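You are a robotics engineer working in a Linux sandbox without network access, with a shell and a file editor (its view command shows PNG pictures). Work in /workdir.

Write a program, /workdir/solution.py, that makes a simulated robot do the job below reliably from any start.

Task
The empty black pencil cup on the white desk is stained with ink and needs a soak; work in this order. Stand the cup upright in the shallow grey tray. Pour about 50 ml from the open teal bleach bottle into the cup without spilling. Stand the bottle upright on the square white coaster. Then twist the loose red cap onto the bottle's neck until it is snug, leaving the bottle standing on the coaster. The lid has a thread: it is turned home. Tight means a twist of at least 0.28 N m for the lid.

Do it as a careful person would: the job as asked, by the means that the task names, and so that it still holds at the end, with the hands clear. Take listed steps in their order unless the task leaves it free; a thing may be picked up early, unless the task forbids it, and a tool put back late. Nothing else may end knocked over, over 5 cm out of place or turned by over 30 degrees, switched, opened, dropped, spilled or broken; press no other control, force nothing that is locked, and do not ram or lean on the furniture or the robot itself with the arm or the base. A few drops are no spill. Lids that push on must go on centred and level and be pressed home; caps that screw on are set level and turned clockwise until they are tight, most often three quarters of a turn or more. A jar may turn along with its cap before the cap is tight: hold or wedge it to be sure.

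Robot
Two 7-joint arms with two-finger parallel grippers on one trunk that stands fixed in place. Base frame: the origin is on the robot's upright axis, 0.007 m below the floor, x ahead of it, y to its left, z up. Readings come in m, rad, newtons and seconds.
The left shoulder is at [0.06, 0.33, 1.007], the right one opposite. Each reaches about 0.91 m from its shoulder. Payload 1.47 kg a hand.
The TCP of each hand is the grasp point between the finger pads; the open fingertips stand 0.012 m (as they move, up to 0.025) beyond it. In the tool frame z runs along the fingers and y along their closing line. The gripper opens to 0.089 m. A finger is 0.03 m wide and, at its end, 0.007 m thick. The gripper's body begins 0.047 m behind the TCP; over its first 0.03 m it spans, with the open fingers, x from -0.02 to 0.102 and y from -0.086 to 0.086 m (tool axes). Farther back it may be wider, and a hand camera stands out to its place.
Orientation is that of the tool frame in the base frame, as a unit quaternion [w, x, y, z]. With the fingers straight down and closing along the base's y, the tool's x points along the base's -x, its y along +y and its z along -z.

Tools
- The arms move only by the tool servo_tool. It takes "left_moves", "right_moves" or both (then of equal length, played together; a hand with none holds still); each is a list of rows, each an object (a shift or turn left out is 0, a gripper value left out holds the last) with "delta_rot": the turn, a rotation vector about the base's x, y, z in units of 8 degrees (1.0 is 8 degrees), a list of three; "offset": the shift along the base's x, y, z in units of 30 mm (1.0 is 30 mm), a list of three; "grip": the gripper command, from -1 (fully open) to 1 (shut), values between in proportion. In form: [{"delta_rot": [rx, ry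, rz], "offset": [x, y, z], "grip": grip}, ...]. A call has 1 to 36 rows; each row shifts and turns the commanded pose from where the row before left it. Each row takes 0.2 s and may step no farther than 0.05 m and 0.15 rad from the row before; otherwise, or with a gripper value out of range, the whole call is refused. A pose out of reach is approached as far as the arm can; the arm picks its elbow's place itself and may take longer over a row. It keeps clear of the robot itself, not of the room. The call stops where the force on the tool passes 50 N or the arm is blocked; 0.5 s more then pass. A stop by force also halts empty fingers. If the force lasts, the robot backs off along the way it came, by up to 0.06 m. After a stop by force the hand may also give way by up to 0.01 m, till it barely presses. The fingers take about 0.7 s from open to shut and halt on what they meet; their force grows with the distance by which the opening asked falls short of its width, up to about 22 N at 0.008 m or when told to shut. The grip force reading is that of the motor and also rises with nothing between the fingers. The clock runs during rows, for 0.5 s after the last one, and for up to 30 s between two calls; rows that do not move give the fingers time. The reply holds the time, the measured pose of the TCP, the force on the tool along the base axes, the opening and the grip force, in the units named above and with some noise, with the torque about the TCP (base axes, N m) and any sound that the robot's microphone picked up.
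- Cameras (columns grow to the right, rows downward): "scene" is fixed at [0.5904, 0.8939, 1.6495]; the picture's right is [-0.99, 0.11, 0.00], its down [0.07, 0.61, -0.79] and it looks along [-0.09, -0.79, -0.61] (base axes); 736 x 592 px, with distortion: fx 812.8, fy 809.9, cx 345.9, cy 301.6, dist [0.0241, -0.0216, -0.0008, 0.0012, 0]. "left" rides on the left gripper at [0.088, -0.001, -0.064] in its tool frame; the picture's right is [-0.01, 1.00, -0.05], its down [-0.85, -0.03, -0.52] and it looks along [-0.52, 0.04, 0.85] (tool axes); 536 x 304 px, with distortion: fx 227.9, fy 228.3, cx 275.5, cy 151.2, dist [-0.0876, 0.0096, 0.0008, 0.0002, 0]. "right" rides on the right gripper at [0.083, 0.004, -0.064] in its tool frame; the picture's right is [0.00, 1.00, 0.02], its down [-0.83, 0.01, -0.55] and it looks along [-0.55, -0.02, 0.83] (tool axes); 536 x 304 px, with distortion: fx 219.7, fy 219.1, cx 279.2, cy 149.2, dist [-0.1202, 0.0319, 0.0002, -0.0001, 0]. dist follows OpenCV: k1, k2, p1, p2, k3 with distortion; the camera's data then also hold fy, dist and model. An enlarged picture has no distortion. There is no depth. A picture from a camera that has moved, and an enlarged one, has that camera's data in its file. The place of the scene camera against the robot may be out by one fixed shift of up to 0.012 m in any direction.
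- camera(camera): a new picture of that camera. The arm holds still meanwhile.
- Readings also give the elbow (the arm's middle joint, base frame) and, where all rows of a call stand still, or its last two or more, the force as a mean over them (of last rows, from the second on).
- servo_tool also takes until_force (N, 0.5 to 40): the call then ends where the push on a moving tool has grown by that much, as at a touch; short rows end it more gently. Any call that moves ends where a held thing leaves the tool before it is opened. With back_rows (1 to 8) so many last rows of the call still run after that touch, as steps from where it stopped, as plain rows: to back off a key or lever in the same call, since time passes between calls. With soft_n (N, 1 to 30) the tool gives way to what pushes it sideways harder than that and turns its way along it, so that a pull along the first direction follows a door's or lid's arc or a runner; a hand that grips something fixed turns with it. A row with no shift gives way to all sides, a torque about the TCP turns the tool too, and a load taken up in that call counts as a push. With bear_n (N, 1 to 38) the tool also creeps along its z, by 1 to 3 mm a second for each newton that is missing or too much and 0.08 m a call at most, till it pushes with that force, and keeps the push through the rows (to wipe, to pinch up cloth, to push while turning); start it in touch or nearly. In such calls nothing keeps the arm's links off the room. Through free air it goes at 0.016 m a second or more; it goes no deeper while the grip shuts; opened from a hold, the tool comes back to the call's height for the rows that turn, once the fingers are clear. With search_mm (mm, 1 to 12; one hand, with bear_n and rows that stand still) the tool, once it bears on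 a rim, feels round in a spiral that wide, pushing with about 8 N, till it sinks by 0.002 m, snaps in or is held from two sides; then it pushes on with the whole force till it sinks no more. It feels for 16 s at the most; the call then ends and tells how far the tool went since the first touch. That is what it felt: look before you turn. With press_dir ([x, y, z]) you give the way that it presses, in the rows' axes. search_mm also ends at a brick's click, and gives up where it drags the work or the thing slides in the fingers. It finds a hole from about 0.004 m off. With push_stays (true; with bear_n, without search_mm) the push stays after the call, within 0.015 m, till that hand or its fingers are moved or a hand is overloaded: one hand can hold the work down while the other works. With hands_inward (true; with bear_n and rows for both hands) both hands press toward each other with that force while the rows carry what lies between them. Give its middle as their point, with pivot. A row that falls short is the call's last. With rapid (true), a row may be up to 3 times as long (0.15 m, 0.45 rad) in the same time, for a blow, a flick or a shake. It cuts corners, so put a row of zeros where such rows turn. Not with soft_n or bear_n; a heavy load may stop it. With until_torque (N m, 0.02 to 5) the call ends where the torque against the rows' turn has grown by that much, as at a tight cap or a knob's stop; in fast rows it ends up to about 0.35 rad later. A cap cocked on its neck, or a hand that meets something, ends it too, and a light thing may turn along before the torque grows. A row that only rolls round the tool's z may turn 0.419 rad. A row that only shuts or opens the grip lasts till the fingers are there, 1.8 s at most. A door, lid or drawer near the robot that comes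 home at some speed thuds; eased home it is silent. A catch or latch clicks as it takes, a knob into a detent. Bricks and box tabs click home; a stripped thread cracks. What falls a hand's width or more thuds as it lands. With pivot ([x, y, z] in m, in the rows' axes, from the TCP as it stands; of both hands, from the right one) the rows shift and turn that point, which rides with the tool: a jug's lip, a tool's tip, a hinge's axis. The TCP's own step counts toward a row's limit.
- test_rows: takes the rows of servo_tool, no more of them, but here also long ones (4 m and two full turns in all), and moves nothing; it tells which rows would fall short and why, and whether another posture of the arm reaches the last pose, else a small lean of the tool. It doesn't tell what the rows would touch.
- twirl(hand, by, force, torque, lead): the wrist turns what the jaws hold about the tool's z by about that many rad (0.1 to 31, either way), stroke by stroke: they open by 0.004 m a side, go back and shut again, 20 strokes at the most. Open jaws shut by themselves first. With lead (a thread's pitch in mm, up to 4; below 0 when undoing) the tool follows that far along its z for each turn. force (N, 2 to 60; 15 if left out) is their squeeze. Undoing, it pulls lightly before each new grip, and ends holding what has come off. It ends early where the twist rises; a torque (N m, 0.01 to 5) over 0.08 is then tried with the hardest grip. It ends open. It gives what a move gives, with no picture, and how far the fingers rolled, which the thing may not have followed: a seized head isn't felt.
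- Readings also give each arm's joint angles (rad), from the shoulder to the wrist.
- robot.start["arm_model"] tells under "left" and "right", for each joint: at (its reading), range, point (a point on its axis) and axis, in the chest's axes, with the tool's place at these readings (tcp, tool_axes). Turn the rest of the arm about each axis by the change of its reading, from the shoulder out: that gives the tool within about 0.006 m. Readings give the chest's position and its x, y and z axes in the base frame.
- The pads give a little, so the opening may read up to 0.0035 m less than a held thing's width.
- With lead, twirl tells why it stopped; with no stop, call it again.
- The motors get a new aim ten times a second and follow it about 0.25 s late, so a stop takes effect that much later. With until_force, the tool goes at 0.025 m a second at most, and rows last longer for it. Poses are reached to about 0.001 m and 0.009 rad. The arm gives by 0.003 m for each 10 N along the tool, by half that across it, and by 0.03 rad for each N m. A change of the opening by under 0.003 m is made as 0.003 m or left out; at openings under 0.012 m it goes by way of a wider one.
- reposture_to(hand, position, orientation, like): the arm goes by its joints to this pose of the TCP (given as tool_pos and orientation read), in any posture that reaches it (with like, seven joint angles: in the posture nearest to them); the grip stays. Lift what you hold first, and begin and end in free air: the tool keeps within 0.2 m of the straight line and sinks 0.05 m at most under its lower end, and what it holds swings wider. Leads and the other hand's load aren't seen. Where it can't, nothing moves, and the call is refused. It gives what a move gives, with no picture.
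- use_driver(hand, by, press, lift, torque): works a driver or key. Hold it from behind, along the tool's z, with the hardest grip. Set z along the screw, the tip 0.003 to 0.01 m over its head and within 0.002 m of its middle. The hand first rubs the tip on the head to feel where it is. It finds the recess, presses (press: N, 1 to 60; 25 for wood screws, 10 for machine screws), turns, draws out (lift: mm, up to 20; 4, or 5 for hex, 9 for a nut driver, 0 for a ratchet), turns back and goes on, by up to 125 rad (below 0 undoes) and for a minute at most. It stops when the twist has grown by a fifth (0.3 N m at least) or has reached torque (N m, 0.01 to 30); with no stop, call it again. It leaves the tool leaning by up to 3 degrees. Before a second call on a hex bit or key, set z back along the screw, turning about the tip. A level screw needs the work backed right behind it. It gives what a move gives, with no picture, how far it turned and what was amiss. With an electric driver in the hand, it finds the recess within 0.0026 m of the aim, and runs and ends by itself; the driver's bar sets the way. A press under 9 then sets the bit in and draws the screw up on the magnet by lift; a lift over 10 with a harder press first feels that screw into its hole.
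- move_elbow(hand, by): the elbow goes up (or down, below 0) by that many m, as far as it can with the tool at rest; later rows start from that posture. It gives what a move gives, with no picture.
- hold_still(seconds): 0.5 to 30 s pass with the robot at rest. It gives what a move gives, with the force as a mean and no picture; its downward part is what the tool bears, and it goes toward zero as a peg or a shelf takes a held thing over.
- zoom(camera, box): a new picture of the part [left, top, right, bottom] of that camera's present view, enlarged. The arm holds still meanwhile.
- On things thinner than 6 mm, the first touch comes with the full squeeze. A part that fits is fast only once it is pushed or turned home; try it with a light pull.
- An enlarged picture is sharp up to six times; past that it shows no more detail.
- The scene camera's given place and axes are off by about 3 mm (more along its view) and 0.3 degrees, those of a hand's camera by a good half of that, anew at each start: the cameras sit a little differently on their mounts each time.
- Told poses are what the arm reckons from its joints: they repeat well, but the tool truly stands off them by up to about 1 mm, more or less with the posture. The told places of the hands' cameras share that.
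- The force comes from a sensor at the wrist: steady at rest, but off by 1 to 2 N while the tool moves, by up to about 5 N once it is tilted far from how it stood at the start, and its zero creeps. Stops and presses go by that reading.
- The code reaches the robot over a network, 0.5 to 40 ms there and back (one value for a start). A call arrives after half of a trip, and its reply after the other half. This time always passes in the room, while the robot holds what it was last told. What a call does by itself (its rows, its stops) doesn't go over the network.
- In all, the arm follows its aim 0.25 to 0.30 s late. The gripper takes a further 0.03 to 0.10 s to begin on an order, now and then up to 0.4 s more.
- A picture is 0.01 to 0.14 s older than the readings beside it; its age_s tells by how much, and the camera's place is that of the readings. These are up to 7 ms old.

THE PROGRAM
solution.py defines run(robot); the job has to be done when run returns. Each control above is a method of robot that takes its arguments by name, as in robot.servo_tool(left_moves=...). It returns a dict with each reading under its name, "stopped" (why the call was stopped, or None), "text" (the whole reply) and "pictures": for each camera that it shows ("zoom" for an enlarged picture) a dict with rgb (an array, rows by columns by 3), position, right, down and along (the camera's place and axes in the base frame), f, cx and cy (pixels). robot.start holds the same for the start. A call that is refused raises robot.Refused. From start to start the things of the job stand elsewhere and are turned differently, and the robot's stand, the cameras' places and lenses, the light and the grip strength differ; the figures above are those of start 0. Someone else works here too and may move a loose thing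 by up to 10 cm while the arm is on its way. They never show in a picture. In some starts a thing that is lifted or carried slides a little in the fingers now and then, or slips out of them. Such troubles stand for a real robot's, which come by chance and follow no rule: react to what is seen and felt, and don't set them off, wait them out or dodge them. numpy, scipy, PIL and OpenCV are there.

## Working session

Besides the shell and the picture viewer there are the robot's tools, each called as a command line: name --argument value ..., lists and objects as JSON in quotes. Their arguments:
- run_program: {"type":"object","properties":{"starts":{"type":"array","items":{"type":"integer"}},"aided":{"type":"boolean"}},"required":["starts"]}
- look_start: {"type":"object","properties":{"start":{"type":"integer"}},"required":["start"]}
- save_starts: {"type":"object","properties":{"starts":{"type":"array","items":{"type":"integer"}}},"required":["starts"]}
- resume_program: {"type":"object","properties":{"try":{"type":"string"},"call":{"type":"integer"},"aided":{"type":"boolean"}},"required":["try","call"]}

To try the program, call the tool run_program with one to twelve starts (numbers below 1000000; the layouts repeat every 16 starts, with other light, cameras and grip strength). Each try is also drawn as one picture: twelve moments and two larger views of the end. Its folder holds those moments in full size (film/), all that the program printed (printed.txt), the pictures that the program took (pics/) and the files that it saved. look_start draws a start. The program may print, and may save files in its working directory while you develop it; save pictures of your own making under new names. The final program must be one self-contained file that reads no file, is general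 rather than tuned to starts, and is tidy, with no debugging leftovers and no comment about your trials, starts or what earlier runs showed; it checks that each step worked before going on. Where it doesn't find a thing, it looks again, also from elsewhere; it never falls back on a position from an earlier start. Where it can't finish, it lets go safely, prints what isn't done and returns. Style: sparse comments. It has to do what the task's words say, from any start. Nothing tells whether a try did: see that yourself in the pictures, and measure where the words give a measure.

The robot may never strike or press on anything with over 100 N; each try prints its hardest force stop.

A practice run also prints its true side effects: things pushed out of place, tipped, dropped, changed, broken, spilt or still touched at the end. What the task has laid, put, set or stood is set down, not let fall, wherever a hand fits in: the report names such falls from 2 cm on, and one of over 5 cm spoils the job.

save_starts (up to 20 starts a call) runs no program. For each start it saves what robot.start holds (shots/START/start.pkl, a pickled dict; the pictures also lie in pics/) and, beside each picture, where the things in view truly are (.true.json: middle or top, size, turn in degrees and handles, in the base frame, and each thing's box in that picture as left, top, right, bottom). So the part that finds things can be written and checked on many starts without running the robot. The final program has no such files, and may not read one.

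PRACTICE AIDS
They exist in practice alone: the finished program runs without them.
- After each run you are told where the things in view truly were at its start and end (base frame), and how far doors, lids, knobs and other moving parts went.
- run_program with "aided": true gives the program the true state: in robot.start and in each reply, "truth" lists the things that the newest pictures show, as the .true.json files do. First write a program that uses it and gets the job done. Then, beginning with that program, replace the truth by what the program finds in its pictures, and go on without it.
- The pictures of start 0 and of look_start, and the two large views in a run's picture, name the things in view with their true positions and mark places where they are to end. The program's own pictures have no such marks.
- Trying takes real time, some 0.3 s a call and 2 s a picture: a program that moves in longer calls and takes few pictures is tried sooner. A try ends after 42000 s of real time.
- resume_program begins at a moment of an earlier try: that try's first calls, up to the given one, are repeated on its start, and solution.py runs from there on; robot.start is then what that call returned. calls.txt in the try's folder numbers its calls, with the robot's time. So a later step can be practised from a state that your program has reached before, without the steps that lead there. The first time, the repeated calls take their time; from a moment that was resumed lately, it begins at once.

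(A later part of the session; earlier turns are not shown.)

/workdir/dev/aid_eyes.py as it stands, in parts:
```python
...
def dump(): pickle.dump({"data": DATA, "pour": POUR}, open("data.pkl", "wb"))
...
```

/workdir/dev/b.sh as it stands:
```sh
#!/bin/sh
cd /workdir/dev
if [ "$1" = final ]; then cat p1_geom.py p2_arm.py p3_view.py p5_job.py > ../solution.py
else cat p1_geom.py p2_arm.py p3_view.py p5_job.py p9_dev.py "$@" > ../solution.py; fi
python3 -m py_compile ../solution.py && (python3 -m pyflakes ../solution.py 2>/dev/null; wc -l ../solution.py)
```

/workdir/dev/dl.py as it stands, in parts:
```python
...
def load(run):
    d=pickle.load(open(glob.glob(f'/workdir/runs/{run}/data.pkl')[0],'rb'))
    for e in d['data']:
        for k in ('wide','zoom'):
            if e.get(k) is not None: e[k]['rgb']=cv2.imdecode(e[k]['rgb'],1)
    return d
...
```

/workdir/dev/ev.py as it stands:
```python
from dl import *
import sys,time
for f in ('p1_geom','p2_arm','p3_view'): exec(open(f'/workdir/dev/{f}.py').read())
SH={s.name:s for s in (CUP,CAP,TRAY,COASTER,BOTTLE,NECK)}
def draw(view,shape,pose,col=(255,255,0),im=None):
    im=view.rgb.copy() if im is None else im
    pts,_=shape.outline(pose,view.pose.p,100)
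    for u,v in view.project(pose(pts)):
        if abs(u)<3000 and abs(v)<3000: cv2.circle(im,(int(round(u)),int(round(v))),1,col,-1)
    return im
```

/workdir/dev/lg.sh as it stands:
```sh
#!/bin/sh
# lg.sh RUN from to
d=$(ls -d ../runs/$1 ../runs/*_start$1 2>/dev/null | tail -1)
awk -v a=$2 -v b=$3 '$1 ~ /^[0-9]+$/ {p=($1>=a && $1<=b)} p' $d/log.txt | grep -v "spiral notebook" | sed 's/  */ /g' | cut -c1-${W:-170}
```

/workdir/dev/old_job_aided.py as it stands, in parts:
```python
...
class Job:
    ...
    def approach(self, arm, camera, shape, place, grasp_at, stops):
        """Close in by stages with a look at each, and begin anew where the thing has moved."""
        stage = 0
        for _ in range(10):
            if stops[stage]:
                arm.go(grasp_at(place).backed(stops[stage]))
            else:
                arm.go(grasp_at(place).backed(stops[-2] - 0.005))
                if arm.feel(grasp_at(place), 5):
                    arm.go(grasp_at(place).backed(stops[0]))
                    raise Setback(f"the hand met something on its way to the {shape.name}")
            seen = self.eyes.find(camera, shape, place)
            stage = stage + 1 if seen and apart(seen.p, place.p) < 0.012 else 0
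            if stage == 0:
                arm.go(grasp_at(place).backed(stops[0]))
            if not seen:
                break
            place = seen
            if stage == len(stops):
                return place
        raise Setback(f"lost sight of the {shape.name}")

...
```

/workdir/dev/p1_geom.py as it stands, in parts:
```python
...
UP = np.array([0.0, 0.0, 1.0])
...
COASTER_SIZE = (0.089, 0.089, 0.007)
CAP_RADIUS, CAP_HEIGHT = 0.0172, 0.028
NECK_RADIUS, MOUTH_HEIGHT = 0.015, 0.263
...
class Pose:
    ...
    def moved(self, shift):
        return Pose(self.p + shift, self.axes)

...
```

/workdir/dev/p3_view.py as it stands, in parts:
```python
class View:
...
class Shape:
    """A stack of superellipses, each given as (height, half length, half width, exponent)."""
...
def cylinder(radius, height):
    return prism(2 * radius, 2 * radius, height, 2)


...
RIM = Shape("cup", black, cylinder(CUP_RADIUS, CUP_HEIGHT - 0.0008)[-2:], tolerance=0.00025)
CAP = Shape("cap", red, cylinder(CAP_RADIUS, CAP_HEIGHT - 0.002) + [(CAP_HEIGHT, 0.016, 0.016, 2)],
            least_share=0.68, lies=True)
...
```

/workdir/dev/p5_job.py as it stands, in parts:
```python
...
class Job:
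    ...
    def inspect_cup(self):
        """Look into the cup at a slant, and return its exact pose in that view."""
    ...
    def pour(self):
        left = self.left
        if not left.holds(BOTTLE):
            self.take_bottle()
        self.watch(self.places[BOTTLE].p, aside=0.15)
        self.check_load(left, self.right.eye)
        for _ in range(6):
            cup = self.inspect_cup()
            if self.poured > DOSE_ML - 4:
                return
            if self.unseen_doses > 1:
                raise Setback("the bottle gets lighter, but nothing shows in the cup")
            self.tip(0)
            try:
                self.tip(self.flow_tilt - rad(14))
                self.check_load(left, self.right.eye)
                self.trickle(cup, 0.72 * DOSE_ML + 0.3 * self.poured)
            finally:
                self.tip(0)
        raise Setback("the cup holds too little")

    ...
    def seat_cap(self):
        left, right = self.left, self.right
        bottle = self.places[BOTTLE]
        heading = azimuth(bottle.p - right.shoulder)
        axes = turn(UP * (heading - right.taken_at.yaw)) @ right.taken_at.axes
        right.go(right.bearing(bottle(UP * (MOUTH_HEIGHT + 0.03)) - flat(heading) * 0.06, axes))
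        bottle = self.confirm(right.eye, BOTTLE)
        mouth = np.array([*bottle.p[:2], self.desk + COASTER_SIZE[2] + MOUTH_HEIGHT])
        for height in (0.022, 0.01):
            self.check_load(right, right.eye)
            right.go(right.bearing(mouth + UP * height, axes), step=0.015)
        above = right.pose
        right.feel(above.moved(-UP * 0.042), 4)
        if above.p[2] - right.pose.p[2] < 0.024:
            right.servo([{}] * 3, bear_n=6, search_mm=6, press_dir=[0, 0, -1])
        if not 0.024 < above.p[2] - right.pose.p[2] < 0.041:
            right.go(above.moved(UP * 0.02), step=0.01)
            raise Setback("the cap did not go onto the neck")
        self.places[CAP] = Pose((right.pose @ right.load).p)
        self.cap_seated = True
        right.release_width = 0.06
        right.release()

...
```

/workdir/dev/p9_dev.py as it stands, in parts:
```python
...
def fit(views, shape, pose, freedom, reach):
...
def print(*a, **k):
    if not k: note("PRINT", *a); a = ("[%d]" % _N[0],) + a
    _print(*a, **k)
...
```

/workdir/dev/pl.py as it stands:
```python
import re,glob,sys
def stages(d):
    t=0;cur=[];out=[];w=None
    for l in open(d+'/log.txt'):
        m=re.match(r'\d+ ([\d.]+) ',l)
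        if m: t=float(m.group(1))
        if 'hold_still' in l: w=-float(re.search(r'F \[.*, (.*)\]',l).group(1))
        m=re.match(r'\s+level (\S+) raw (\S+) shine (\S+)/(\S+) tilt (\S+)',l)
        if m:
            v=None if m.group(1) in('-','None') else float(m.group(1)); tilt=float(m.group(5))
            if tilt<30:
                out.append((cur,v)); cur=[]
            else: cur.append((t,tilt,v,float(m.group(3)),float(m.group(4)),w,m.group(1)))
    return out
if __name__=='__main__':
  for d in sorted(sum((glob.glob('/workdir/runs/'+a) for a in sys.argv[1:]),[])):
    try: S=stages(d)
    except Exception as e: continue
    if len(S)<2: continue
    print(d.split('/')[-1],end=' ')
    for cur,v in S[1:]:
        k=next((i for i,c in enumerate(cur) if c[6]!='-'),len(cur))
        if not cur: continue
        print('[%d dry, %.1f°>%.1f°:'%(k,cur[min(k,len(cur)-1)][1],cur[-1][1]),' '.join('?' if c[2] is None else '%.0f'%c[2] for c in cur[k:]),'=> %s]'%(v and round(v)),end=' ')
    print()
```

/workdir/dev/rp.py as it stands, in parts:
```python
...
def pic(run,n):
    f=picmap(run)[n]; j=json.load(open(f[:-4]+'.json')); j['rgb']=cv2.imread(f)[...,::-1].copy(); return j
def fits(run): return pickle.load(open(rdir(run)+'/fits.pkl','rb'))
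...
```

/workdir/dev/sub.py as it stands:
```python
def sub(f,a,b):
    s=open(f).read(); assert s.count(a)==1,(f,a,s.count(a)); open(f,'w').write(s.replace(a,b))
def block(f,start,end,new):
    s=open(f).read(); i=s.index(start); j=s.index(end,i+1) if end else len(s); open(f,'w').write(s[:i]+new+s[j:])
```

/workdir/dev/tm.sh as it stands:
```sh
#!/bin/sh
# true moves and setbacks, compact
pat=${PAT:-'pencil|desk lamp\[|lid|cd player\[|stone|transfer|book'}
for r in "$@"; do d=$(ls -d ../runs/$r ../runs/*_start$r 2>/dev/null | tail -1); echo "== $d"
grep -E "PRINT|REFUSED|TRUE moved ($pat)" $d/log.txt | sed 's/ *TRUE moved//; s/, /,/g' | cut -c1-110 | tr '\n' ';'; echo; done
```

View /tmp/m.png

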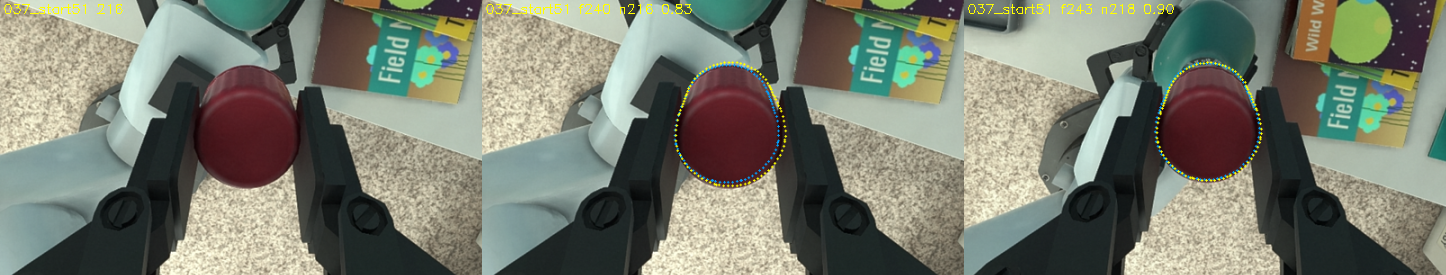

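```bash
cd /workdir/dev; cat > e16.py <<'E'
"""cap radius vs depth bias"""
from rp import *
c='/tmp/capcases.pkl'
if not os.path.exists(c):
    C=[]
    for d in sorted(glob.glob('/workdir/runs/03[57]_start*')):
        r=os.path.basename(d); seen={}
        for f in fits(r):
            if f['shape']=='CAP' and f['share']>.6 and f['truth'] and f['truth']['n']==f['n']:
                k=[w for w in ('check_load','sight_cap','confirm') if w in f['where']]
                if k and (k[0] not in seen or k[0]=='confirm'): seen[k[0]]=f
        C+=[(k,f,pic(r,f['n'])) for k,f in seen.items()]
    pickle.dump(C,open(c,'wb'))
C=pickle.load(open(c,'rb'))
for R0,top in ((.0172,.016),(.0175,.0163),(.0178,.0163),(.018,.0165)):
    sh=Shape("cap",red,cylinder(R0,CAP_HEIGHT-0.002)+[(CAP_HEIGHT,top,top,2)]); R={}
    for k,f,p in C:
        q,s=fit([View(p)],sh,Pose(*f['guess']),f['freedom'],.006)
        R.setdefault(k,[]).append([*((q(UP*.014)-f['truth']['centre'])*1e3),s])
    for k,a in R.items():
        a=np.array(a); print(R0,k,len(a),'mean',a.mean(0).round(2),'sd',a.std(0).round(2),'z',a[:,2].min().round(1),a[:,2].max().round(1))
E
python3 e16.py
```

```text
0.0172 confirm 22 mean [-0.68 -0.01  1.28  0.82] sd [1.69 1.45 1.41 0.04] z -2.4 3.4
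0.0172 check_load 20 mean [-0.03  0.39  2.75  0.87] sd [1.52 1.36 2.1  0.05] z -2.1 6.1
0.0172 sight_cap 19 mean [-0.63  0.19  0.59  0.92] sd [1.52 1.5  2.12 0.05] z -4.7 5.3
0.0175 confirm 22 mean [-0.89 -0.06  0.6   0.81] sd [1.67 1.47 1.41 0.03] z -2.9 2.9
0.0175 check_load 20 mean [-0.7   0.24  1.15  0.88] sd [1.52 1.37 2.12 0.06] z -3.9 4.5
0.0175 sight_cap 19 mean [-1.5  -0.01 -0.23  0.92] sd [1.53 1.52 2.14 0.04] z -5.6 4.7
0.0178 confirm 22 mean [-1.2  -0.15 -0.02  0.8 ] sd [1.71 1.52 1.4  0.04] z -3.6 2.0
0.0178 check_load 20 mean [-1.4   0.07 -0.27  0.87] sd [1.55 1.4  2.2  0.06] z -5.4 3.4
0.0178 sight_cap 19 mean [-2.17 -0.19 -0.73  0.92] sd [1.52 1.53 2.15 0.05] z -6.1 4.2
0.018 confirm 22 mean [-1.32 -0.18 -0.45  0.78] sd [1.69 1.53 1.42 0.05] z -4.0 1.8
0.018 check_load 20 mean [-1.86 -0.04 -1.36  0.87] sd [1.53 1.41 2.21 0.06] z -6.5 2.4
0.018 sight_cap 19 mean [-2.75 -0.32 -1.28  0.91] sd [1.53 1.55 2.16 0.05] z -6.7 3.7
```

```bash
cd /workdir/dev; python3 - <<'E'
from sub import *
sub('p1_geom.py',"CAP_RADIUS, CAP_HEIGHT = 0.0172, 0.028","CAP_RADIUS, CAP_HEIGHT = 0.0175, 0.028")
sub('p3_view.py',"(CAP_HEIGHT, 0.016, 0.016, 2)","(CAP_HEIGHT, 0.0163, 0.0163, 2)")
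sub('p5_job.py',"for height in (0.022, 0.01):","for height in (0.024, 0.013):")
sub('p5_job.py',"above.moved(-UP * 0.042), 4)","above.moved(-UP * 0.047), 4)")
sub('p5_job.py',"right.pose.p[2] < 0.024:","right.pose.p[2] < 0.023:")
sub('p5_job.py',"if not 0.024 < above.p[2] - right.pose.p[2] < 0.041:","if not 0.023 < above.p[2] - right.pose.p[2] < 0.045:")
sub('p5_job.py',"""        for _ in range(6):
            cup = self.inspect_cup()""","""        for _ in range(10):
            cup = self.inspect_cup()""")
E
./b.sh
```

```text
1189 ../solution.py
```

run_program --starts '[52,53,54,55,56,57,58,59,60,61,62,63]' --aided true

```text
start 52: the program ran to its end; ended at 235 s after 198 calls; force stops 0; side effects: none; picture: runs/038_start52/film.png
truly, at the start (base frame, m): pencil cup middle [0.784, 0.159, 0.805], turned -104.0 degrees; stone tray middle [0.601, 0.097, 0.768], turned -88.0 degrees; bleach bottle middle [0.58, -0.079, 0.889], turned 93.0 degrees; transfer coaster middle [0.587, -0.185, 0.761], turned -90.0 degrees
truly, at the end (base frame, m): pencil cup middle [0.599, 0.097, 0.809], turned -106.0 degrees; stone tray middle [0.601, 0.097, 0.768], turned -88.0 degrees; bleach bottle middle [0.588, -0.186, 0.896], turned 159.0 degrees; transfer coaster middle [0.587, -0.185, 0.761], turned -90.0 degrees; lid middle [0.588, -0.186, 1.017], turned -45.0 degrees; cd player stop button middle [0.709, -0.047, 0.861], slid to -0.0 (shut 0.0, open 0.003); book middle [0.599, -0.37, 0.762], turned -101.0 degrees; cd player skip button middle [0.714, 0.037, 0.861], slid to -0.0 (shut 0.0, open 0.003); cd player play button middle [0.715, 0.063, 0.861], slid to -0.0 (shut 0.0, open 0.003); book middle [0.679, -0.378, 0.792],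 turned -99.0 degrees; book middle [0.667, -0.386, 0.776], turned -109.0 degrees; cd player middle [0.781, -0.001, 0.814], turned -93.0 degrees; cd player lid middle [0.794, -0.002, 0.888], turned to -0.0 degrees (shut 0.0, open 85.0)
truly, parts that move: cd player stop button slides from 0 (shut) to 3 (open) mm: -0 at the start, -0 to -0 on the way, -0 at the end; cd player skip button slides from 0 (shut) to 3 (open) mm: -0 at the start, -0 to -0 on the way, -0 at the end; cd player lid turns from 0 (shut) to 85 (open) degrees: -0 at the start, -0 to -0 on the way, -0 at the end; cd player play button slides from 0 (shut) to 3 (open) mm: -0 at the start, -0 to -0 on the way, -0 at the end; desk lamp power switch turns from 0 (shut) to 50 (open) degrees: -0 at the start, -0 to -0 on the way, -0 at the end; desk drawer slides from 0 (shut) to 300 (open) mm: 0 at the start, 0 to 0 on the way, 0 at the end; soap dispenser pump slides from 0 (shut) to 13 (open) mm: -0 at the start, -0 to -0 on the way, -0 at the end; alarm clock hour button slides from 0 (shut) to 3 (open) mm: -0 at the start, -0 to -0 on the way, -0 at the end
[198] Done: the cup holds about 49 ml.

start 53: the program ran to its end; ended at 240 s after 200 calls; force stops 0; side effects: none; picture: runs/038_start53/film.png
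truly, at the start (base frame, m): pencil cup middle [0.755, 0.152, 0.797], turned -101.0 degrees; stone tray middle [0.596, 0.078, 0.759], turned -86.0 degrees; bleach bottle middle [0.545, -0.094, 0.881], turned 36.0 degrees; transfer coaster middle [0.571, -0.212, 0.753], turned -103.0 degrees
truly, at the end (base frame, m): pencil cup middle [0.593, 0.083, 0.801], turned -106.0 degrees; stone tray middle [0.596, 0.078, 0.759], turned -86.0 degrees; bleach bottle middle [0.572, -0.212, 0.888], turned -22.0 degrees; transfer coaster middle [0.571, -0.212, 0.753], turned -103.0 degrees; lid middle [0.572, -0.212, 1.009], turned 20.0 degrees; cd player stop button middle [0.712, -0.051, 0.853], slid to -0.0 (shut 0.0, open 0.003); book middle [0.6, -0.386, 0.753], turned -88.0 degrees; cd player skip button middle [0.712, 0.033, 0.853], slid to -0.0 (shut 0.0, open 0.003); book middle [0.68, -0.376, 0.783], turned -86.0 degrees; book middle [0.67, -0.386, 0.767], turned -96.0 degrees; cd player play button middle [0.712, 0.059, 0.853], slid to -0.0 (shut 0.0, open 0.003); cd player middle [0.781, 0.0, 0.806], turned -90.0 degrees; cd player lid middle [0.795, 0.0, 0.88], turned to -0.0 degrees (shut 0.0, open 85.0)
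truly, parts that move: cd player stop button slides from 0 (shut) to 3 (open) mm: -0 at the start, -0 to -0 on the way, -0 at the end; cd player skip button slides from 0 (shut) to 3 (open) mm: -0 at the start, -0 to -0 on the way, -0 at the end; cd player play button slides from 0 (shut) to 3 (open) mm: -0 at the start, -0 to -0 on the way, -0 at the end; cd player lid turns from 0 (shut) to 85 (open) degrees: -0 at the start, -0 to -0 on the way, -0 at the end; desk lamp power switch turns from 0 (shut) to 50 (open) degrees: -0 at the start, -0 to -0 on the way, -0 at the end; soap dispenser pump slides from 0 (shut) to 13 (open) mm: -0 at the start, -0 to -0 on the way, -0 at the end; desk drawer slides from 0 (shut) to 300 (open) mm: 0 at the start, 0 to 0 on the way, 0 at the end; shampoo pump bottle pump slides from 0 (shut) to 13 (open) mm: -0 at the start, -0 to -0 on the way, -0 at the end
[200] Done: the cup holds about 48 ml.

start 54: the program ran to its end; ended at 286 s after 247 calls; force stops 0; side effects: none; picture: runs/038_start54/film.png
truly, at the start (base frame, m): pencil cup middle [0.827, 0.058, 0.796], turned -104.0 degrees; stone tray middle [0.619, 0.001, 0.758], turned -96.0 degrees; bleach bottle middle [0.648, -0.188, 0.88], turned -2.0 degrees; transfer coaster middle [0.575, -0.289, 0.752], turned -95.0 degrees
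truly, at the end (base frame, m): pencil cup middle [0.62, 0.001, 0.8], turned -92.0 degrees; stone tray middle [0.619, 0.001, 0.758], turned -96.0 degrees; bleach bottle middle [0.575, -0.288, 0.887], turned -23.0 degrees; transfer coaster middle [0.575, -0.289, 0.752], turned -95.0 degrees; lid middle [0.575, -0.288, 1.008], turned -66.0 degrees; cd player stop button middle [0.736, -0.139, 0.852], slid to -0.0 (shut 0.0, open 0.003); book middle [0.598, -0.468, 0.752], turned -87.0 degrees; book middle [0.678, -0.457, 0.782], turned -85.0 degrees; cd player skip button middle [0.741, -0.055, 0.852], slid to -0.0 (shut 0.0, open 0.003); book middle [0.668, -0.467, 0.766], turned -95.0 degrees; cd player play button middle [0.742, -0.029, 0.852], slid to -0.0 (shut 0.0, open 0.003); cd player middle [0.808, -0.093, 0.805], turned -93.0 degrees; cd player lid middle [0.821, -0.094, 0.879], turned to -0.0 degrees (shut 0.0, open 85.0)
truly, parts that move: cd player stop button slides from 0 (shut) to 3 (open) mm: -0 at the start, -0 to -0 on the way, -0 at the end; cd player skip button slides from 0 (shut) to 3 (open) mm: -0 at the start, -0 to -0 on the way, -0 at the end; cd player play button slides from 0 (shut) to 3 (open) mm: -0 at the start, -0 to -0 on the way, -0 at the end; cd player lid turns from 0 (shut) to 85 (open) degrees: -0 at the start, -0 to -0 on the way, -0 at the end; desk lamp power switch turns from 0 (shut) to 50 (open) degrees: -0 at the start, -0 to -0 on the way, -0 at the end; desk drawer slides from 0 (shut) to 300 (open) mm: 0 at the start, 0 to 0 on the way, 0 at the end; soap dispenser pump slides from 0 (shut) to 13 (open) mm: -0 at the start, -0 to -0 on the way, -0 at the end; alarm clock hour button slides from 0 (shut) to 3 (open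) mm: -0 at the start, -0 to -0 on the way, -0 at the end
[25] Setback: the left arm did not arrive (stopped in row 8 (left hand): the held thing left the tool; the commanded pose is now the measured one).
[46] Setback: the left arm did not arrive (stopped in row 5 (left hand): the held thing left the tool; the commanded pose is now the measured one).
[247] Done: the cup holds about 50 ml.

start 55: the program ran to its end; ended at 243 s after 201 calls; force stops 0; side effects: none; picture: runs/038_start55/film.png
truly, at the start (base frame, m): pencil cup middle [0.776, 0.228, 0.802], turned -84.0 degrees; stone tray middle [0.599, 0.135, 0.764], turned -79.0 degrees; bleach bottle middle [0.558, -0.04, 0.886], turned 18.0 degrees; transfer coaster middle [0.638, -0.159, 0.758], turned -75.0 degrees
truly, at the end (base frame, m): pencil cup middle [0.602, 0.138, 0.806], turned -87.0 degrees; stone tray middle [0.599, 0.135, 0.764], turned -79.0 degrees; bleach bottle middle [0.639, -0.157, 0.893], turned -15.0 degrees; transfer coaster middle [0.638, -0.159, 0.758], turned -75.0 degrees; lid middle [0.639, -0.157, 1.014], turned -26.0 degrees; cd player stop button middle [0.715, 0.02, 0.858], slid to -0.0 (shut 0.0, open 0.003); book middle [0.607, -0.317, 0.758], turned -87.0 degrees; book middle [0.687, -0.306, 0.788], turned -85.0 degrees; book middle [0.677, -0.316, 0.772], turned -95.0 degrees; cd player skip button middle [0.714, 0.104, 0.858], slid to -0.0 (shut 0.0, open 0.003); cd player play button middle [0.713, 0.13, 0.858], slid to -0.0 (shut 0.0, open 0.003); cd player lid middle [0.797, 0.071, 0.885], turned to -0.0 degrees (shut 0.0, open 85.0); cd player middle [0.783, 0.071, 0.811], turned -89.0 degrees
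truly, parts that move: cd player stop button slides from 0 (shut) to 3 (open) mm: -0 at the start, -0 to -0 on the way, -0 at the end; cd player skip button slides from 0 (shut) to 3 (open) mm: -0 at the start, -0 to -0 on the way, -0 at the end; cd player lid turns from 0 (shut) to 85 (open) degrees: -0 at the start, -0 to -0 on the way, -0 at the end; cd player play button slides from 0 (shut) to 3 (open) mm: -0 at the start, -0 to -0 on the way, -0 at the end; desk lamp power switch turns from 0 (shut) to 50 (open) degrees: -0 at the start, -0 to -0 on the way, -0 at the end; desk drawer slides from 0 (shut) to 300 (open) mm: 0 at the start, 0 to 0 on the way, 0 at the end; soap dispenser pump slides from 0 (shut) to 13 (open) mm: -0 at the start, -0 to -0 on the way, -0 at the end; shampoo pump bottle pump slides from 0 (shut) to 13 (open) mm: -0 at the start, -0 to -0 on the way, -0 at the end
[201] Done: the cup holds about 48 ml.

start 56: the program ran to its end; ended at 303 s after 253 calls; force stops 0; side effects: none; picture: runs/038_start56/film.png
truly, at the start (base frame, m): pencil cup middle [0.791, 0.169, 0.794], turned -77.0 degrees; stone tray middle [0.61, 0.087, 0.757], turned -85.0 degrees; bleach bottle middle [0.602, -0.095, 0.878], turned -98.0 degrees; transfer coaster middle [0.691, -0.192, 0.75], turned 11.0 degrees
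truly, at the end (base frame, m): pencil cup middle [0.608, 0.089, 0.798], turned -77.0 degrees; stone tray middle [0.61, 0.087, 0.757], turned -85.0 degrees; bleach bottle middle [0.689, -0.192, 0.885], turned -9.0 degrees; transfer coaster middle [0.691, -0.192, 0.75], turned 11.0 degrees; lid middle [0.689, -0.192, 1.006], turned -47.0 degrees; cd player stop button middle [0.75, -0.043, 0.85], slid to -0.0 (shut 0.0, open 0.003); cd player skip button middle [0.742, 0.04, 0.85], slid to -0.0 (shut 0.0, open 0.003); cd player play button middle [0.74, 0.066, 0.85], slid to -0.0 (shut 0.0, open 0.003); book middle [0.7, -0.383, 0.751], turned -96.0 degrees; cd player lid middle [0.828, 0.014, 0.877], turned to -0.0 degrees (shut 0.0, open 85.0); cd player middle [0.814, 0.013, 0.803], turned -85.0 degrees; book middle [0.78, -0.384, 0.781], turned -94.0 degrees; book middle [0.769, -0.392, 0.765], turned -104.0 degrees; desk drawer middle [0.671, 0.178, 0.635], slid to 0.0 (shut 0.0, open 0.3)
truly, parts that move: cd player stop button slides from 0 (shut) to 3 (open) mm: -0 at the start, -0 to -0 on the way, -0 at the end; cd player skip button slides from 0 (shut) to 3 (open) mm: -0 at the start, -0 to -0 on the way, -0 at the end; cd player play button slides from 0 (shut) to 3 (open) mm: -0 at the start, -0 to -0 on the way, -0 at the end; cd player lid turns from 0 (shut) to 85 (open) degrees: -0 at the start, -0 to -0 on the way, -0 at the end; desk lamp power switch turns from 0 (shut) to 50 (open) degrees: -0 at the start, -0 to -0 on the way, -0 at the end; soap dispenser pump slides from 0 (shut) to 13 (open) mm: -0 at the start, -0 to -0 on the way, -0 at the end; desk drawer slides from 0 (shut) to 300 (open) mm: 0 at the start, 0 to 0 on the way, 0 at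 the end; shampoo pump bottle pump slides from 0 (shut) to 13 (open) mm: -0 at the start, -0 to -0 on the way, -0 at the end
[253] Done: the cup holds about 51 ml.

start 57: the program ran to its end; ended at 254 s after 213 calls; force stops 0; side effects: none; picture: runs/038_start57/film.png
truly, at the start (base frame, m): pencil cup middle [0.808, 0.151, 0.798], turned -100.0 degrees; stone tray middle [0.607, 0.197, 0.76], turned -68.0 degrees; bleach bottle middle [0.602, -0.099, 0.882], turned 119.0 degrees; transfer coaster middle [0.564, -0.2, 0.754], turned 167.0 degrees
truly, at the end (base frame, m): pencil cup middle [0.61, 0.19, 0.802], turned -104.0 degrees; stone tray middle [0.607, 0.197, 0.76], turned -68.0 degrees; bleach bottle middle [0.565, -0.2, 0.889], turned 159.0 degrees; transfer coaster middle [0.564, -0.2, 0.754], turned 167.0 degrees; lid middle [0.565, -0.2, 1.01], turned -32.0 degrees; cd player stop button middle [0.73, -0.055, 0.854], slid to -0.0 (shut 0.0, open 0.003); book middle [0.659, -0.36, 0.754], turned -136.0 degrees; cd player skip button middle [0.735, 0.029, 0.854], slid to -0.0 (shut 0.0, open 0.003); cd player play button middle [0.737, 0.055, 0.854], slid to -0.0 (shut 0.0, open 0.003); book middle [0.706, -0.412, 0.768], turned -144.0 degrees; book middle [0.72, -0.413, 0.784], turned -134.0 degrees; cd player middle [0.802, -0.009, 0.807], turned -94.0 degrees; cd player lid middle [0.816, -0.01, 0.88], turned to -0.0 degrees (shut 0.0, open 85.0)
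truly, parts that move: cd player stop button slides from 0 (shut) to 3 (open) mm: -0 at the start, -0 to -0 on the way, -0 at the end; cd player skip button slides from 0 (shut) to 3 (open) mm: -0 at the start, -0 to -0 on the way, -0 at the end; cd player play button slides from 0 (shut) to 3 (open) mm: -0 at the start, -0 to -0 on the way, -0 at the end; cd player lid turns from 0 (shut) to 85 (open) degrees: -0 at the start, -0 to -0 on the way, -0 at the end; desk lamp power switch turns from 0 (shut) to 50 (open) degrees: -0 at the start, -0 to -0 on the way, -0 at the end; desk drawer slides from 0 (shut) to 300 (open) mm: 0 at the start, 0 to 0 on the way, 0 at the end; soap dispenser pump slides from 0 (shut) to 13 (open) mm: -0 at the start, -0 to -0 on the way, -0 at the end; alarm clock hour button slides from 0 (shut) to 3 (open) mm: -0 at the start, -0 to -0 on the way, -0 at the end
[213] Done: the cup holds about 47 ml.

start 58: the program ran to its end; ended at 245 s after 207 calls; force stops 0; side effects: none; picture: runs/038_start58/film.png
truly, at the start (base frame, m): pencil cup middle [0.806, 0.149, 0.805], turned -98.0 degrees; stone tray middle [0.63, 0.077, 0.767], turned -96.0 degrees; bleach bottle middle [0.618, -0.095, 0.889], turned 70.0 degrees; transfer coaster middle [0.599, -0.205, 0.761], turned -7.0 degrees
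truly, at the end (base frame, m): pencil cup middle [0.63, 0.08, 0.809], turned -102.0 degrees; stone tray middle [0.63, 0.077, 0.767], turned -96.0 degrees; bleach bottle middle [0.599, -0.206, 0.896], turned -24.0 degrees; transfer coaster middle [0.599, -0.205, 0.761], turned -7.0 degrees; lid middle [0.599, -0.206, 1.017], turned -48.0 degrees; cd player stop button middle [0.742, -0.056, 0.861], slid to -0.0 (shut 0.0, open 0.003); book middle [0.636, -0.389, 0.761], turned -75.0 degrees; book middle [0.712, -0.362, 0.791], turned -73.0 degrees; cd player skip button middle [0.748, 0.028, 0.861], slid to -0.0 (shut 0.0, open 0.003); book middle [0.704, -0.374, 0.775], turned -83.0 degrees; cd player play button middle [0.75, 0.053, 0.861], slid to -0.0 (shut 0.0, open 0.003); cd player middle [0.815, -0.011, 0.814], turned -94.0 degrees; cd player lid middle [0.828, -0.012, 0.887], turned to -0.0 degrees (shut 0.0, open 85.0); spiral notebook middle [0.691, -0.388, 0.657], turned -93.0 degrees; spiral notebook middle [0.687, -0.384, 0.646], turned -93.0 degrees; spiral notebook middle [0.683, -0.379, 0.635], turned -93.0 degrees
truly, parts that move: cd player stop button slides from 0 (shut) to 3 (open) mm: -0 at the start, -0 to -0 on the way, -0 at the end; cd player skip button slides from 0 (shut) to 3 (open) mm: -0 at the start, -0 to -0 on the way, -0 at the end; cd player play button slides from 0 (shut) to 3 (open) mm: -0 at the start, -0 to -0 on the way, -0 at the end; cd player lid turns from 0 (shut) to 85 (open) degrees: -0 at the start, -0 to -0 on the way, -0 at the end; desk lamp power switch turns from 0 (shut) to 50 (open) degrees: -0 at the start, -0 to -0 on the way, -0 at the end; desk drawer slides from 0 (shut) to 300 (open) mm: 0 at the start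, 0 to 0 on the way, 0 at the end; soap dispenser pump slides from 0 (shut) to 13 (open) mm: -0 at the start, -0 to -0 on the way, -0 at the end; shampoo pump bottle pump slides from 0 (shut) to 13 (open) mm: -0 at the start, -0 to -0 on the way, -0 at the end
[207] Done: the cup holds about 47 ml.

start 59: the program ran to its end; ended at 247 s after 208 calls; force stops 0; side effects: none; picture: runs/038_start59/film.png
truly, at the start (base frame, m): pencil cup middle [0.813, 0.197, 0.793], turned -91.0 degrees; stone tray middle [0.602, 0.142, 0.755], turned -82.0 degrees; bleach bottle middle [0.597, -0.055, 0.877], turned 62.0 degrees; transfer coaster middle [0.602, -0.166, 0.749], turned -83.0 degrees
truly, at the end (base frame, m): pencil cup middle [0.599, 0.144, 0.797], turned -93.0 degrees; stone tray middle [0.602, 0.142, 0.755], turned -82.0 degrees; bleach bottle middle [0.603, -0.166, 0.884], turned -23.0 degrees; transfer coaster middle [0.602, -0.166, 0.749], turned -83.0 degrees; lid middle [0.603, -0.166, 1.005], turned -21.0 degrees; cd player stop button middle [0.746, -0.005, 0.849], slid to -0.0 (shut 0.0, open 0.003); book middle [0.642, -0.356, 0.749], turned -73.0 degrees; book middle [0.717, -0.326, 0.779], turned -71.0 degrees; book middle [0.71, -0.338, 0.763], turned -81.0 degrees; cd player skip button middle [0.747, 0.079, 0.849], slid to -0.0 (shut 0.0, open 0.003); cd player play button middle [0.747, 0.105, 0.849], slid to -0.0 (shut 0.0, open 0.003); cd player lid middle [0.829, 0.044, 0.876], turned to -0.0 degrees (shut 0.0, open 85.0); cd player middle [0.816, 0.044, 0.802], turned -90.0 degrees
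truly, parts that move: cd player stop button slides from 0 (shut) to 3 (open) mm: -0 at the start, -0 to -0 on the way, -0 at the end; cd player skip button slides from 0 (shut) to 3 (open) mm: -0 at the start, -0 to -0 on the way, -0 at the end; cd player lid turns from 0 (shut) to 85 (open) degrees: -0 at the start, -0 to -0 on the way, -0 at the end; cd player play button slides from 0 (shut) to 3 (open) mm: -0 at the start, -0 to -0 on the way, -0 at the end; desk lamp power switch turns from 0 (shut) to 50 (open) degrees: -0 at the start, -0 to -0 on the way, -0 at the end; desk drawer slides from 0 (shut) to 300 (open) mm: 0 at the start, 0 to 0 on the way, 0 at the end; soap dispenser pump slides from 0 (shut) to 13 (open) mm: -0 at the start, -0 to -0 on the way, -0 at the end; alarm clock hour button slides from 0 (shut) to 3 (open) mm: -0 at the start, -0 to -0 on the way, -0 at the end
[208] Done: the cup holds about 47 ml.

start 60: the program ran to its end; ended at 243 s after 205 calls; force stops 0; side effects: none; picture: runs/038_start60/film.png
truly, at the start (base frame, m): pencil cup middle [0.792, 0.247, 0.803], turned -87.0 degrees; stone tray middle [0.606, 0.221, 0.766], turned -86.0 degrees; bleach bottle middle [0.648, -0.009, 0.887], turned 112.0 degrees; transfer coaster middle [0.601, -0.135, 0.759], turned -88.0 degrees
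truly, at the end (base frame, m): pencil cup middle [0.606, 0.227, 0.807], turned -89.0 degrees; stone tray middle [0.606, 0.221, 0.766], turned -86.0 degrees; bleach bottle middle [0.603, -0.134, 0.894], turned 164.0 degrees; transfer coaster middle [0.601, -0.135, 0.759], turned -88.0 degrees; lid middle [0.603, -0.134, 1.015], turned -37.0 degrees; book middle [0.633, -0.3, 0.76], turned -87.0 degrees; cd player stop button middle [0.744, 0.036, 0.859], slid to -0.0 (shut 0.0, open 0.003); book middle [0.713, -0.289, 0.79], turned -85.0 degrees; book middle [0.703, -0.299, 0.774], turned -95.0 degrees; cd player skip button middle [0.743, 0.12, 0.859], slid to -0.0 (shut 0.0, open 0.003); cd player play button middle [0.742, 0.146, 0.859], slid to -0.0 (shut 0.0, open 0.003); cd player middle [0.812, 0.087, 0.812], turned -89.0 degrees; cd player lid middle [0.826, 0.087, 0.886], turned to -0.0 degrees (shut 0.0, open 85.0)
truly, parts that move: cd player stop button slides from 0 (shut) to 3 (open) mm: -0 at the start, -0 to -0 on the way, -0 at the end; cd player skip button slides from 0 (shut) to 3 (open) mm: -0 at the start, -0 to -0 on the way, -0 at the end; cd player lid turns from 0 (shut) to 85 (open) degrees: -0 at the start, -0 to -0 on the way, -0 at the end; cd player play button slides from 0 (shut) to 3 (open) mm: -0 at the start, -0 to -0 on the way, -0 at the end; desk lamp power switch turns from 0 (shut) to 50 (open) degrees: -0 at the start, -0 to -0 on the way, -0 at the end; desk drawer slides from 0 (shut) to 300 (open) mm: 0 at the start, 0 to 0 on the way, 0 at the end; soap dispenser pump slides from 0 (shut) to 13 (open) mm: -0 at the start, -0 to -0 on the way, -0 at the end; shampoo pump bottle pump slides from 0 (shut) to 13 (open) mm: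 -0 at the start, -0 to -0 on the way, -0 at the end
[205] Done: the cup holds about 53 ml.

start 61: the program ran to its end; ended at 272 s after 234 calls; force stops 0; side effects: none; picture: runs/038_start61/film.png
truly, at the start (base frame, m): pencil cup middle [0.807, 0.194, 0.796], turned -103.0 degrees; stone tray middle [0.627, 0.136, 0.758], turned -87.0 degrees; bleach bottle middle [0.645, -0.054, 0.88], turned 72.0 degrees; transfer coaster middle [0.667, -0.168, 0.752], turned 108.0 degrees
truly, at the end (base frame, m): pencil cup middle [0.629, 0.14, 0.8], turned -104.0 degrees; stone tray middle [0.627, 0.136, 0.758], turned -87.0 degrees; bleach bottle middle [0.668, -0.167, 0.887], turned -15.0 degrees; transfer coaster middle [0.668, -0.168, 0.752], turned 108.0 degrees; lid middle [0.668, -0.167, 1.008], turned -39.0 degrees; cd player stop button middle [0.746, -0.013, 0.852], slid to -0.0 (shut 0.0, open 0.003); book middle [0.639, -0.35, 0.752], turned -75.0 degrees; book middle [0.715, -0.322, 0.782], turned -73.0 degrees; book middle [0.708, -0.334, 0.766], turned -83.0 degrees; cd player skip button middle [0.748, 0.071, 0.852], slid to -0.0 (shut 0.0, open 0.003); cd player play button middle [0.749, 0.097, 0.852], slid to -0.0 (shut 0.0, open 0.003); cd player lid middle [0.83, 0.035, 0.879], turned to -0.0 degrees (shut 0.0, open 85.0); cd player middle [0.816, 0.035, 0.805], turned -91.0 degrees
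truly, parts that move: cd player stop button slides from 0 (shut) to 3 (open) mm: -0 at the start, -0 to -0 on the way, -0 at the end; cd player skip button slides from 0 (shut) to 3 (open) mm: -0 at the start, -0 to -0 on the way, -0 at the end; cd player lid turns from 0 (shut) to 85 (open) degrees: -0 at the start, -0 to -0 on the way, -0 at the end; cd player play button slides from 0 (shut) to 3 (open) mm: -0 at the start, -0 to -0 on the way, -0 at the end; desk lamp power switch turns from 0 (shut) to 50 (open) degrees: -0 at the start, -0 to -0 on the way, -0 at the end; desk drawer slides from 0 (shut) to 300 (open) mm: 0 at the start, 0 to 0 on the way, 0 at the end; soap dispenser pump slides from 0 (shut) to 13 (open) mm: -0 at the start, -0 to -0 on the way, -0 at the end; alarm clock hour button slides from 0 (shut) to 3 (open) mm: -0 at the start, -0 to -0 on the way, -0 at the end
[234] Done: the cup holds about 48 ml.

start 62: the program ran to its end; ended at 453 s after 384 calls; force stops 0; side effects: none; picture: runs/038_start62/film.png
truly, at the start (base frame, m): pencil cup middle [0.767, 0.159, 0.799], turned -77.0 degrees; stone tray middle [0.606, 0.061, 0.762], turned -84.0 degrees; bleach bottle middle [0.615, -0.103, 0.883], turned -159.0 degrees; transfer coaster middle [0.641, -0.2, 0.755], turned -76.0 degrees
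truly, at the end (base frame, m): pencil cup middle [0.609, 0.064, 0.803], turned -75.0 degrees; stone tray middle [0.606, 0.061, 0.762], turned -84.0 degrees; bleach bottle middle [0.647, -0.199, 0.89], turned 158.0 degrees; transfer coaster middle [0.642, -0.199, 0.755], turned -76.0 degrees; lid middle [0.647, -0.199, 1.011], turned -13.0 degrees; cd player stop button middle [0.739, -0.045, 0.855], slid to -0.0 (shut 0.0, open 0.003); cd player skip button middle [0.733, 0.039, 0.855], slid to -0.0 (shut 0.0, open 0.003); book middle [0.668, -0.382, 0.756], turned -73.0 degrees; cd player play button middle [0.731, 0.065, 0.855], slid to -0.0 (shut 0.0, open 0.003); book middle [0.743, -0.351, 0.786], turned -71.0 degrees; book middle [0.736, -0.363, 0.77], turned -81.0 degrees; cd player lid middle [0.818, 0.011, 0.882], turned to -0.0 degrees (shut 0.0, open 85.0); cd player middle [0.804, 0.01, 0.808], turned -86.0 degrees; desk drawer middle [0.663, 0.178, 0.64], slid to 0.0 (shut 0.0, open 0.3)
truly, parts that move: cd player stop button slides from 0 (shut) to 3 (open) mm: -0 at the start, -0 to -0 on the way, -0 at the end; cd player skip button slides from 0 (shut) to 3 (open) mm: -0 at the start, -0 to -0 on the way, -0 at the end; cd player play button slides from 0 (shut) to 3 (open) mm: -0 at the start, -0 to -0 on the way, -0 at the end; cd player lid turns from 0 (shut) to 85 (open) degrees: -0 at the start, -0 to -0 on the way, -0 at the end; desk lamp power switch turns from 0 (shut) to 50 (open) degrees: -0 at the start, -0 to -0 on the way, -0 at the end; soap dispenser pump slides from 0 (shut) to 13 (open) mm: -0 at the start, -0 to -0 on the way, -0 at the end; desk drawer slides from 0 (shut) to 300 (open) mm: 0 at the start, 0 to 0 on the way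, 0 at the end; alarm clock hour button slides from 0 (shut) to 3 (open) mm: -0 at the start, -0 to -0 on the way, -0 at the end
[21] Setback: the cup is no longer where it was.
[209] Setback: the right arm did not arrive (stopped in row 10 (right hand): the held thing left the tool; the commanded pose is now the measured one).
[266] Setback: the right arm did not arrive (stopped in row 11 (right hand): the held thing left the tool; the commanded pose is now the measured one).
[384] Done: the cup holds about 51 ml.

start 63: the program ran to its end; ended at 313 s after 276 calls; force stops 0; side effects: none; picture: runs/038_start63/film.png
truly, at the start (base frame, m): pencil cup middle [0.801, 0.122, 0.789], turned -113.0 degrees; stone tray middle [0.613, 0.069, 0.752], turned -94.0 degrees; bleach bottle middle [0.537, -0.109, 0.873], turned -110.0 degrees; transfer coaster middle [0.533, -0.224, 0.745], turned -98.0 degrees
truly, at the end (base frame, m): pencil cup middle [0.614, 0.071, 0.793], turned -108.0 degrees; stone tray middle [0.613, 0.069, 0.752], turned -94.0 degrees; bleach bottle middle [0.536, -0.225, 0.88], turned 161.0 degrees; transfer coaster middle [0.533, -0.224, 0.745], turned -98.0 degrees; lid middle [0.536, -0.225, 1.001], turned -90.0 degrees; book middle [0.561, -0.397, 0.746], turned -94.0 degrees; cd player stop button middle [0.712, -0.077, 0.845], slid to -0.0 (shut 0.0, open 0.003); book middle [0.642, -0.396, 0.776], turned -92.0 degrees; book middle [0.631, -0.405, 0.76], turned -102.0 degrees; cd player skip button middle [0.722, 0.007, 0.845], slid to -0.0 (shut 0.0, open 0.003); cd player play button middle [0.725, 0.032, 0.845], slid to -0.0 (shut 0.0, open 0.003); cd player lid middle [0.8, -0.036, 0.872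], turned to -0.0 degrees (shut 0.0, open 85.0); cd player middle [0.786, -0.035, 0.798], turned -96.0 degrees
truly, parts that move: cd player stop button slides from 0 (shut) to 3 (open) mm: -0 at the start, -0 to -0 on the way, -0 at the end; cd player skip button slides from 0 (shut) to 3 (open) mm: -0 at the start, -0 to -0 on the way, -0 at the end; cd player lid turns from 0 (shut) to 85 (open) degrees: -0 at the start, -0 to -0 on the way, -0 at the end; cd player play button slides from 0 (shut) to 3 (open) mm: -0 at the start, -0 to -0 on the way, -0 at the end; desk lamp power switch turns from 0 (shut) to 50 (open) degrees: -0 at the start, -0 to -0 on the way, -0 at the end; desk drawer slides from 0 (shut) to 300 (open) mm: 0 at the start, 0 to 0 on the way, 0 at the end; soap dispenser pump slides from 0 (shut) to 13 (open) mm: -0 at the start, -0 to -0 on the way, -0 at the end; alarm clock alarm switch turns from 0 (shut) to 50 (open) degrees: 0 at the start, 0 to 0 on the way, 0 at the end
[276] Done: the cup holds about 49 ml.
```

```bash
cd /workdir/dev; python3 pl.py '038*'; PAT='lid' ./tm.sh 62 | cut -c1-1500; for r in ../runs/038*; do echo -n "${r##*start}: $(grep -c search_mm $r/log.txt) search, twirl $(grep ' twirl ' $r/log.txt | grep -oE '[0-9.]+ close_bottle' | cut -d' ' -f1 | tr '\n' ' '); "; done
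```

```text
038_start52 [8 dry, 91.0°>91.0°: 17 19 20 29 32 32 45 => 39] [0 dry, 91.3°>91.4°: 44 47 => 49] 
038_start53 [10 dry, 92.1°>92.1°: 10 32 => 29] [0 dry, 92.1°>92.8°: 34 31 33 31 => 48] 
038_start54 [8 dry, 92.3°>93.2°: 19 22 29 31 33 32 33 46 => 44] [0 dry, 92.5°>93.2°: 47 51 => 50] 
038_start55 [9 dry, 91.2°>91.8°: 13 22 19 27 28 33 38 => 43] [0 dry, 92.0°>92.0°: 46 50 => 48] 
038_start56 [9 dry, 90.9°>90.9°: 10 10 10 13 => 20] [0 dry, 90.6°>90.6°: 11 11 18 => 27] [0 dry, 90.5°>91.0°: 29 26 28 => 32] [0 dry, 90.8°>92.1°: 33 34 34 39 40 43 48 => 44] [0 dry, 91.3°>91.3°: 51 => 51] 
038_start57 [11 dry, 90.8°>90.8°: 10 20 25 18 => 23] [0 dry, 90.4°>91.7°: 21 26 29 31 34 58 => 47] 
038_start58 [11 dry, 91.1°>91.1°: 11 11 12 20 => 31] [0 dry, 91.1°>91.9°: 32 34 39 46 => 47] 
038_start59 [11 dry, 91.2°>91.9°: 12 21 20 22 34 => 40] [0 dry, 91.0°>91.5°: 45 46 45 48 => 48] 
038_start60 [8 dry, 92.3°>92.7°: 22 10 27 26 32 34 26 => 39] [0 dry, 92.1°>92.6°: 37 44 48 => 53] 
038_start61 [15 dry, 91.5°>91.5°: 18 16 10 14 17 => 25] [0 dry, 91.5°>91.5°: 11 40 => 33] [0 dry, 91.5°>92.3°: 34 35 36 43 => 48] 
038_start62 [9 dry, 91.7°>92.0°: 15 ? 10 16 10 => 22] [0 dry, 92.0°>92.3°: 23 28 26 42 => 38] [0 dry, 92.0°>92.4°: 42 44 48 => 45] [0 dry, 92.2°>92.6°: 47 48 51 => 51] 
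038_start63 [13 dry, 91.6°>91.6°: 10 10 10 20 => 20] [0 dry, 91.2°>91.5°: 14 24 18 18 => 24] [0 dry, 91.3°>91.3°: 10 24 29 => 26] [0 dry, 91.7°>91.9°: 23 30 30 29 => 32] [0 dry, 91.6°>92.6°: 34 34 39 40 41 44 => 49] 
== ../runs/038_start62
PRINT Setback: the cup is no longer where it was.; lid [0.883,-0.115,0.766] -2.0 178;PRINT Setback: the right arm did not arrive (stopped in row 10 (right hand): the held thing left the tool; the; lid [0.804,-0.177,0.863] -2.0 180; lid [0.564,-0.282,1.127] -41.0 156; lid [0.642,-0.195,0.794] -29.0 158; lid [0.642,-0.195,0.778] -28.0 159; lid [0.644,-0.192,0.773] -27.0 180; lid [0.643,-0.192,0.913] -27.0 180; lid [0.559,-0.281,1.14] -46.0 158; lid [0.555,-0.228,0.766] -38.0 180;PRINT Setback: the right arm did not arrive (stopped in row 11 (right hand): the held thing left the tool; the; lid [0.556,-0.227,0.907] -37.0 180; lid [0.561,-0.281,1.142] -56.0 158; lid [0.642,-0.197,0.798] -61.0 112; lid [0.638,-0.198,0.776] -74.0 90; lid [0.638,-0.195,0.776] -74.0 90; lid [0.637,-0.195,0.916] -74.0 90; lid [0.558,-0.282,1.146] -107.0 68; lid [0.641,-0.197,0.797] -117.0 22; lid [0.641,-0.197,0.781] -117.0 22; lid [0.627,-0.2,0.773] -97.0 0; lid [0.578,-0.217,0.904] -97.0 0; lid [0.561,-0.282,1.138] -114.0 0; lid [0.592,-0.36,1.137] -118.0 0; lid [0.588,-0.205,1.067] -104.0 0; lid [0.646,-0.2,1.056] -104.0 2; lid [0.645,-0.198,1.045] -104.0 2; lid [0.645,-0.198,1.036] -104.0 2; lid [0.645,-0.2,1.014] -104.0 1; lid [0.646,-0.2,1.011] -11.0 0;PRINT Done: the cup holds about 51 ml.;
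52: 0 search, twirl 4.416 0.017 ; 53: 1 search, twirl 4.608 0.017 ; 54: 0 search, twirl 4.433 0.017 ; 55: 0 search, twirl 4.59 0.017 ; 56: 0 search, twirl 4.59 0.017 ; 57: 0 search, twirl 4.433 0.017 ; 58: 0 search, twirl 4.573 0.017 ; 59: 0 search, twirl 4.59 0.017 ; 60: 0 search, twirl 4.608 0.017 ; 61: 0 search, twirl 4.328 0.017 ; 62: 1 search, twirl 4.503 0.017 ; 63: 0 search, twirl 4.869 0.017 ; 
```

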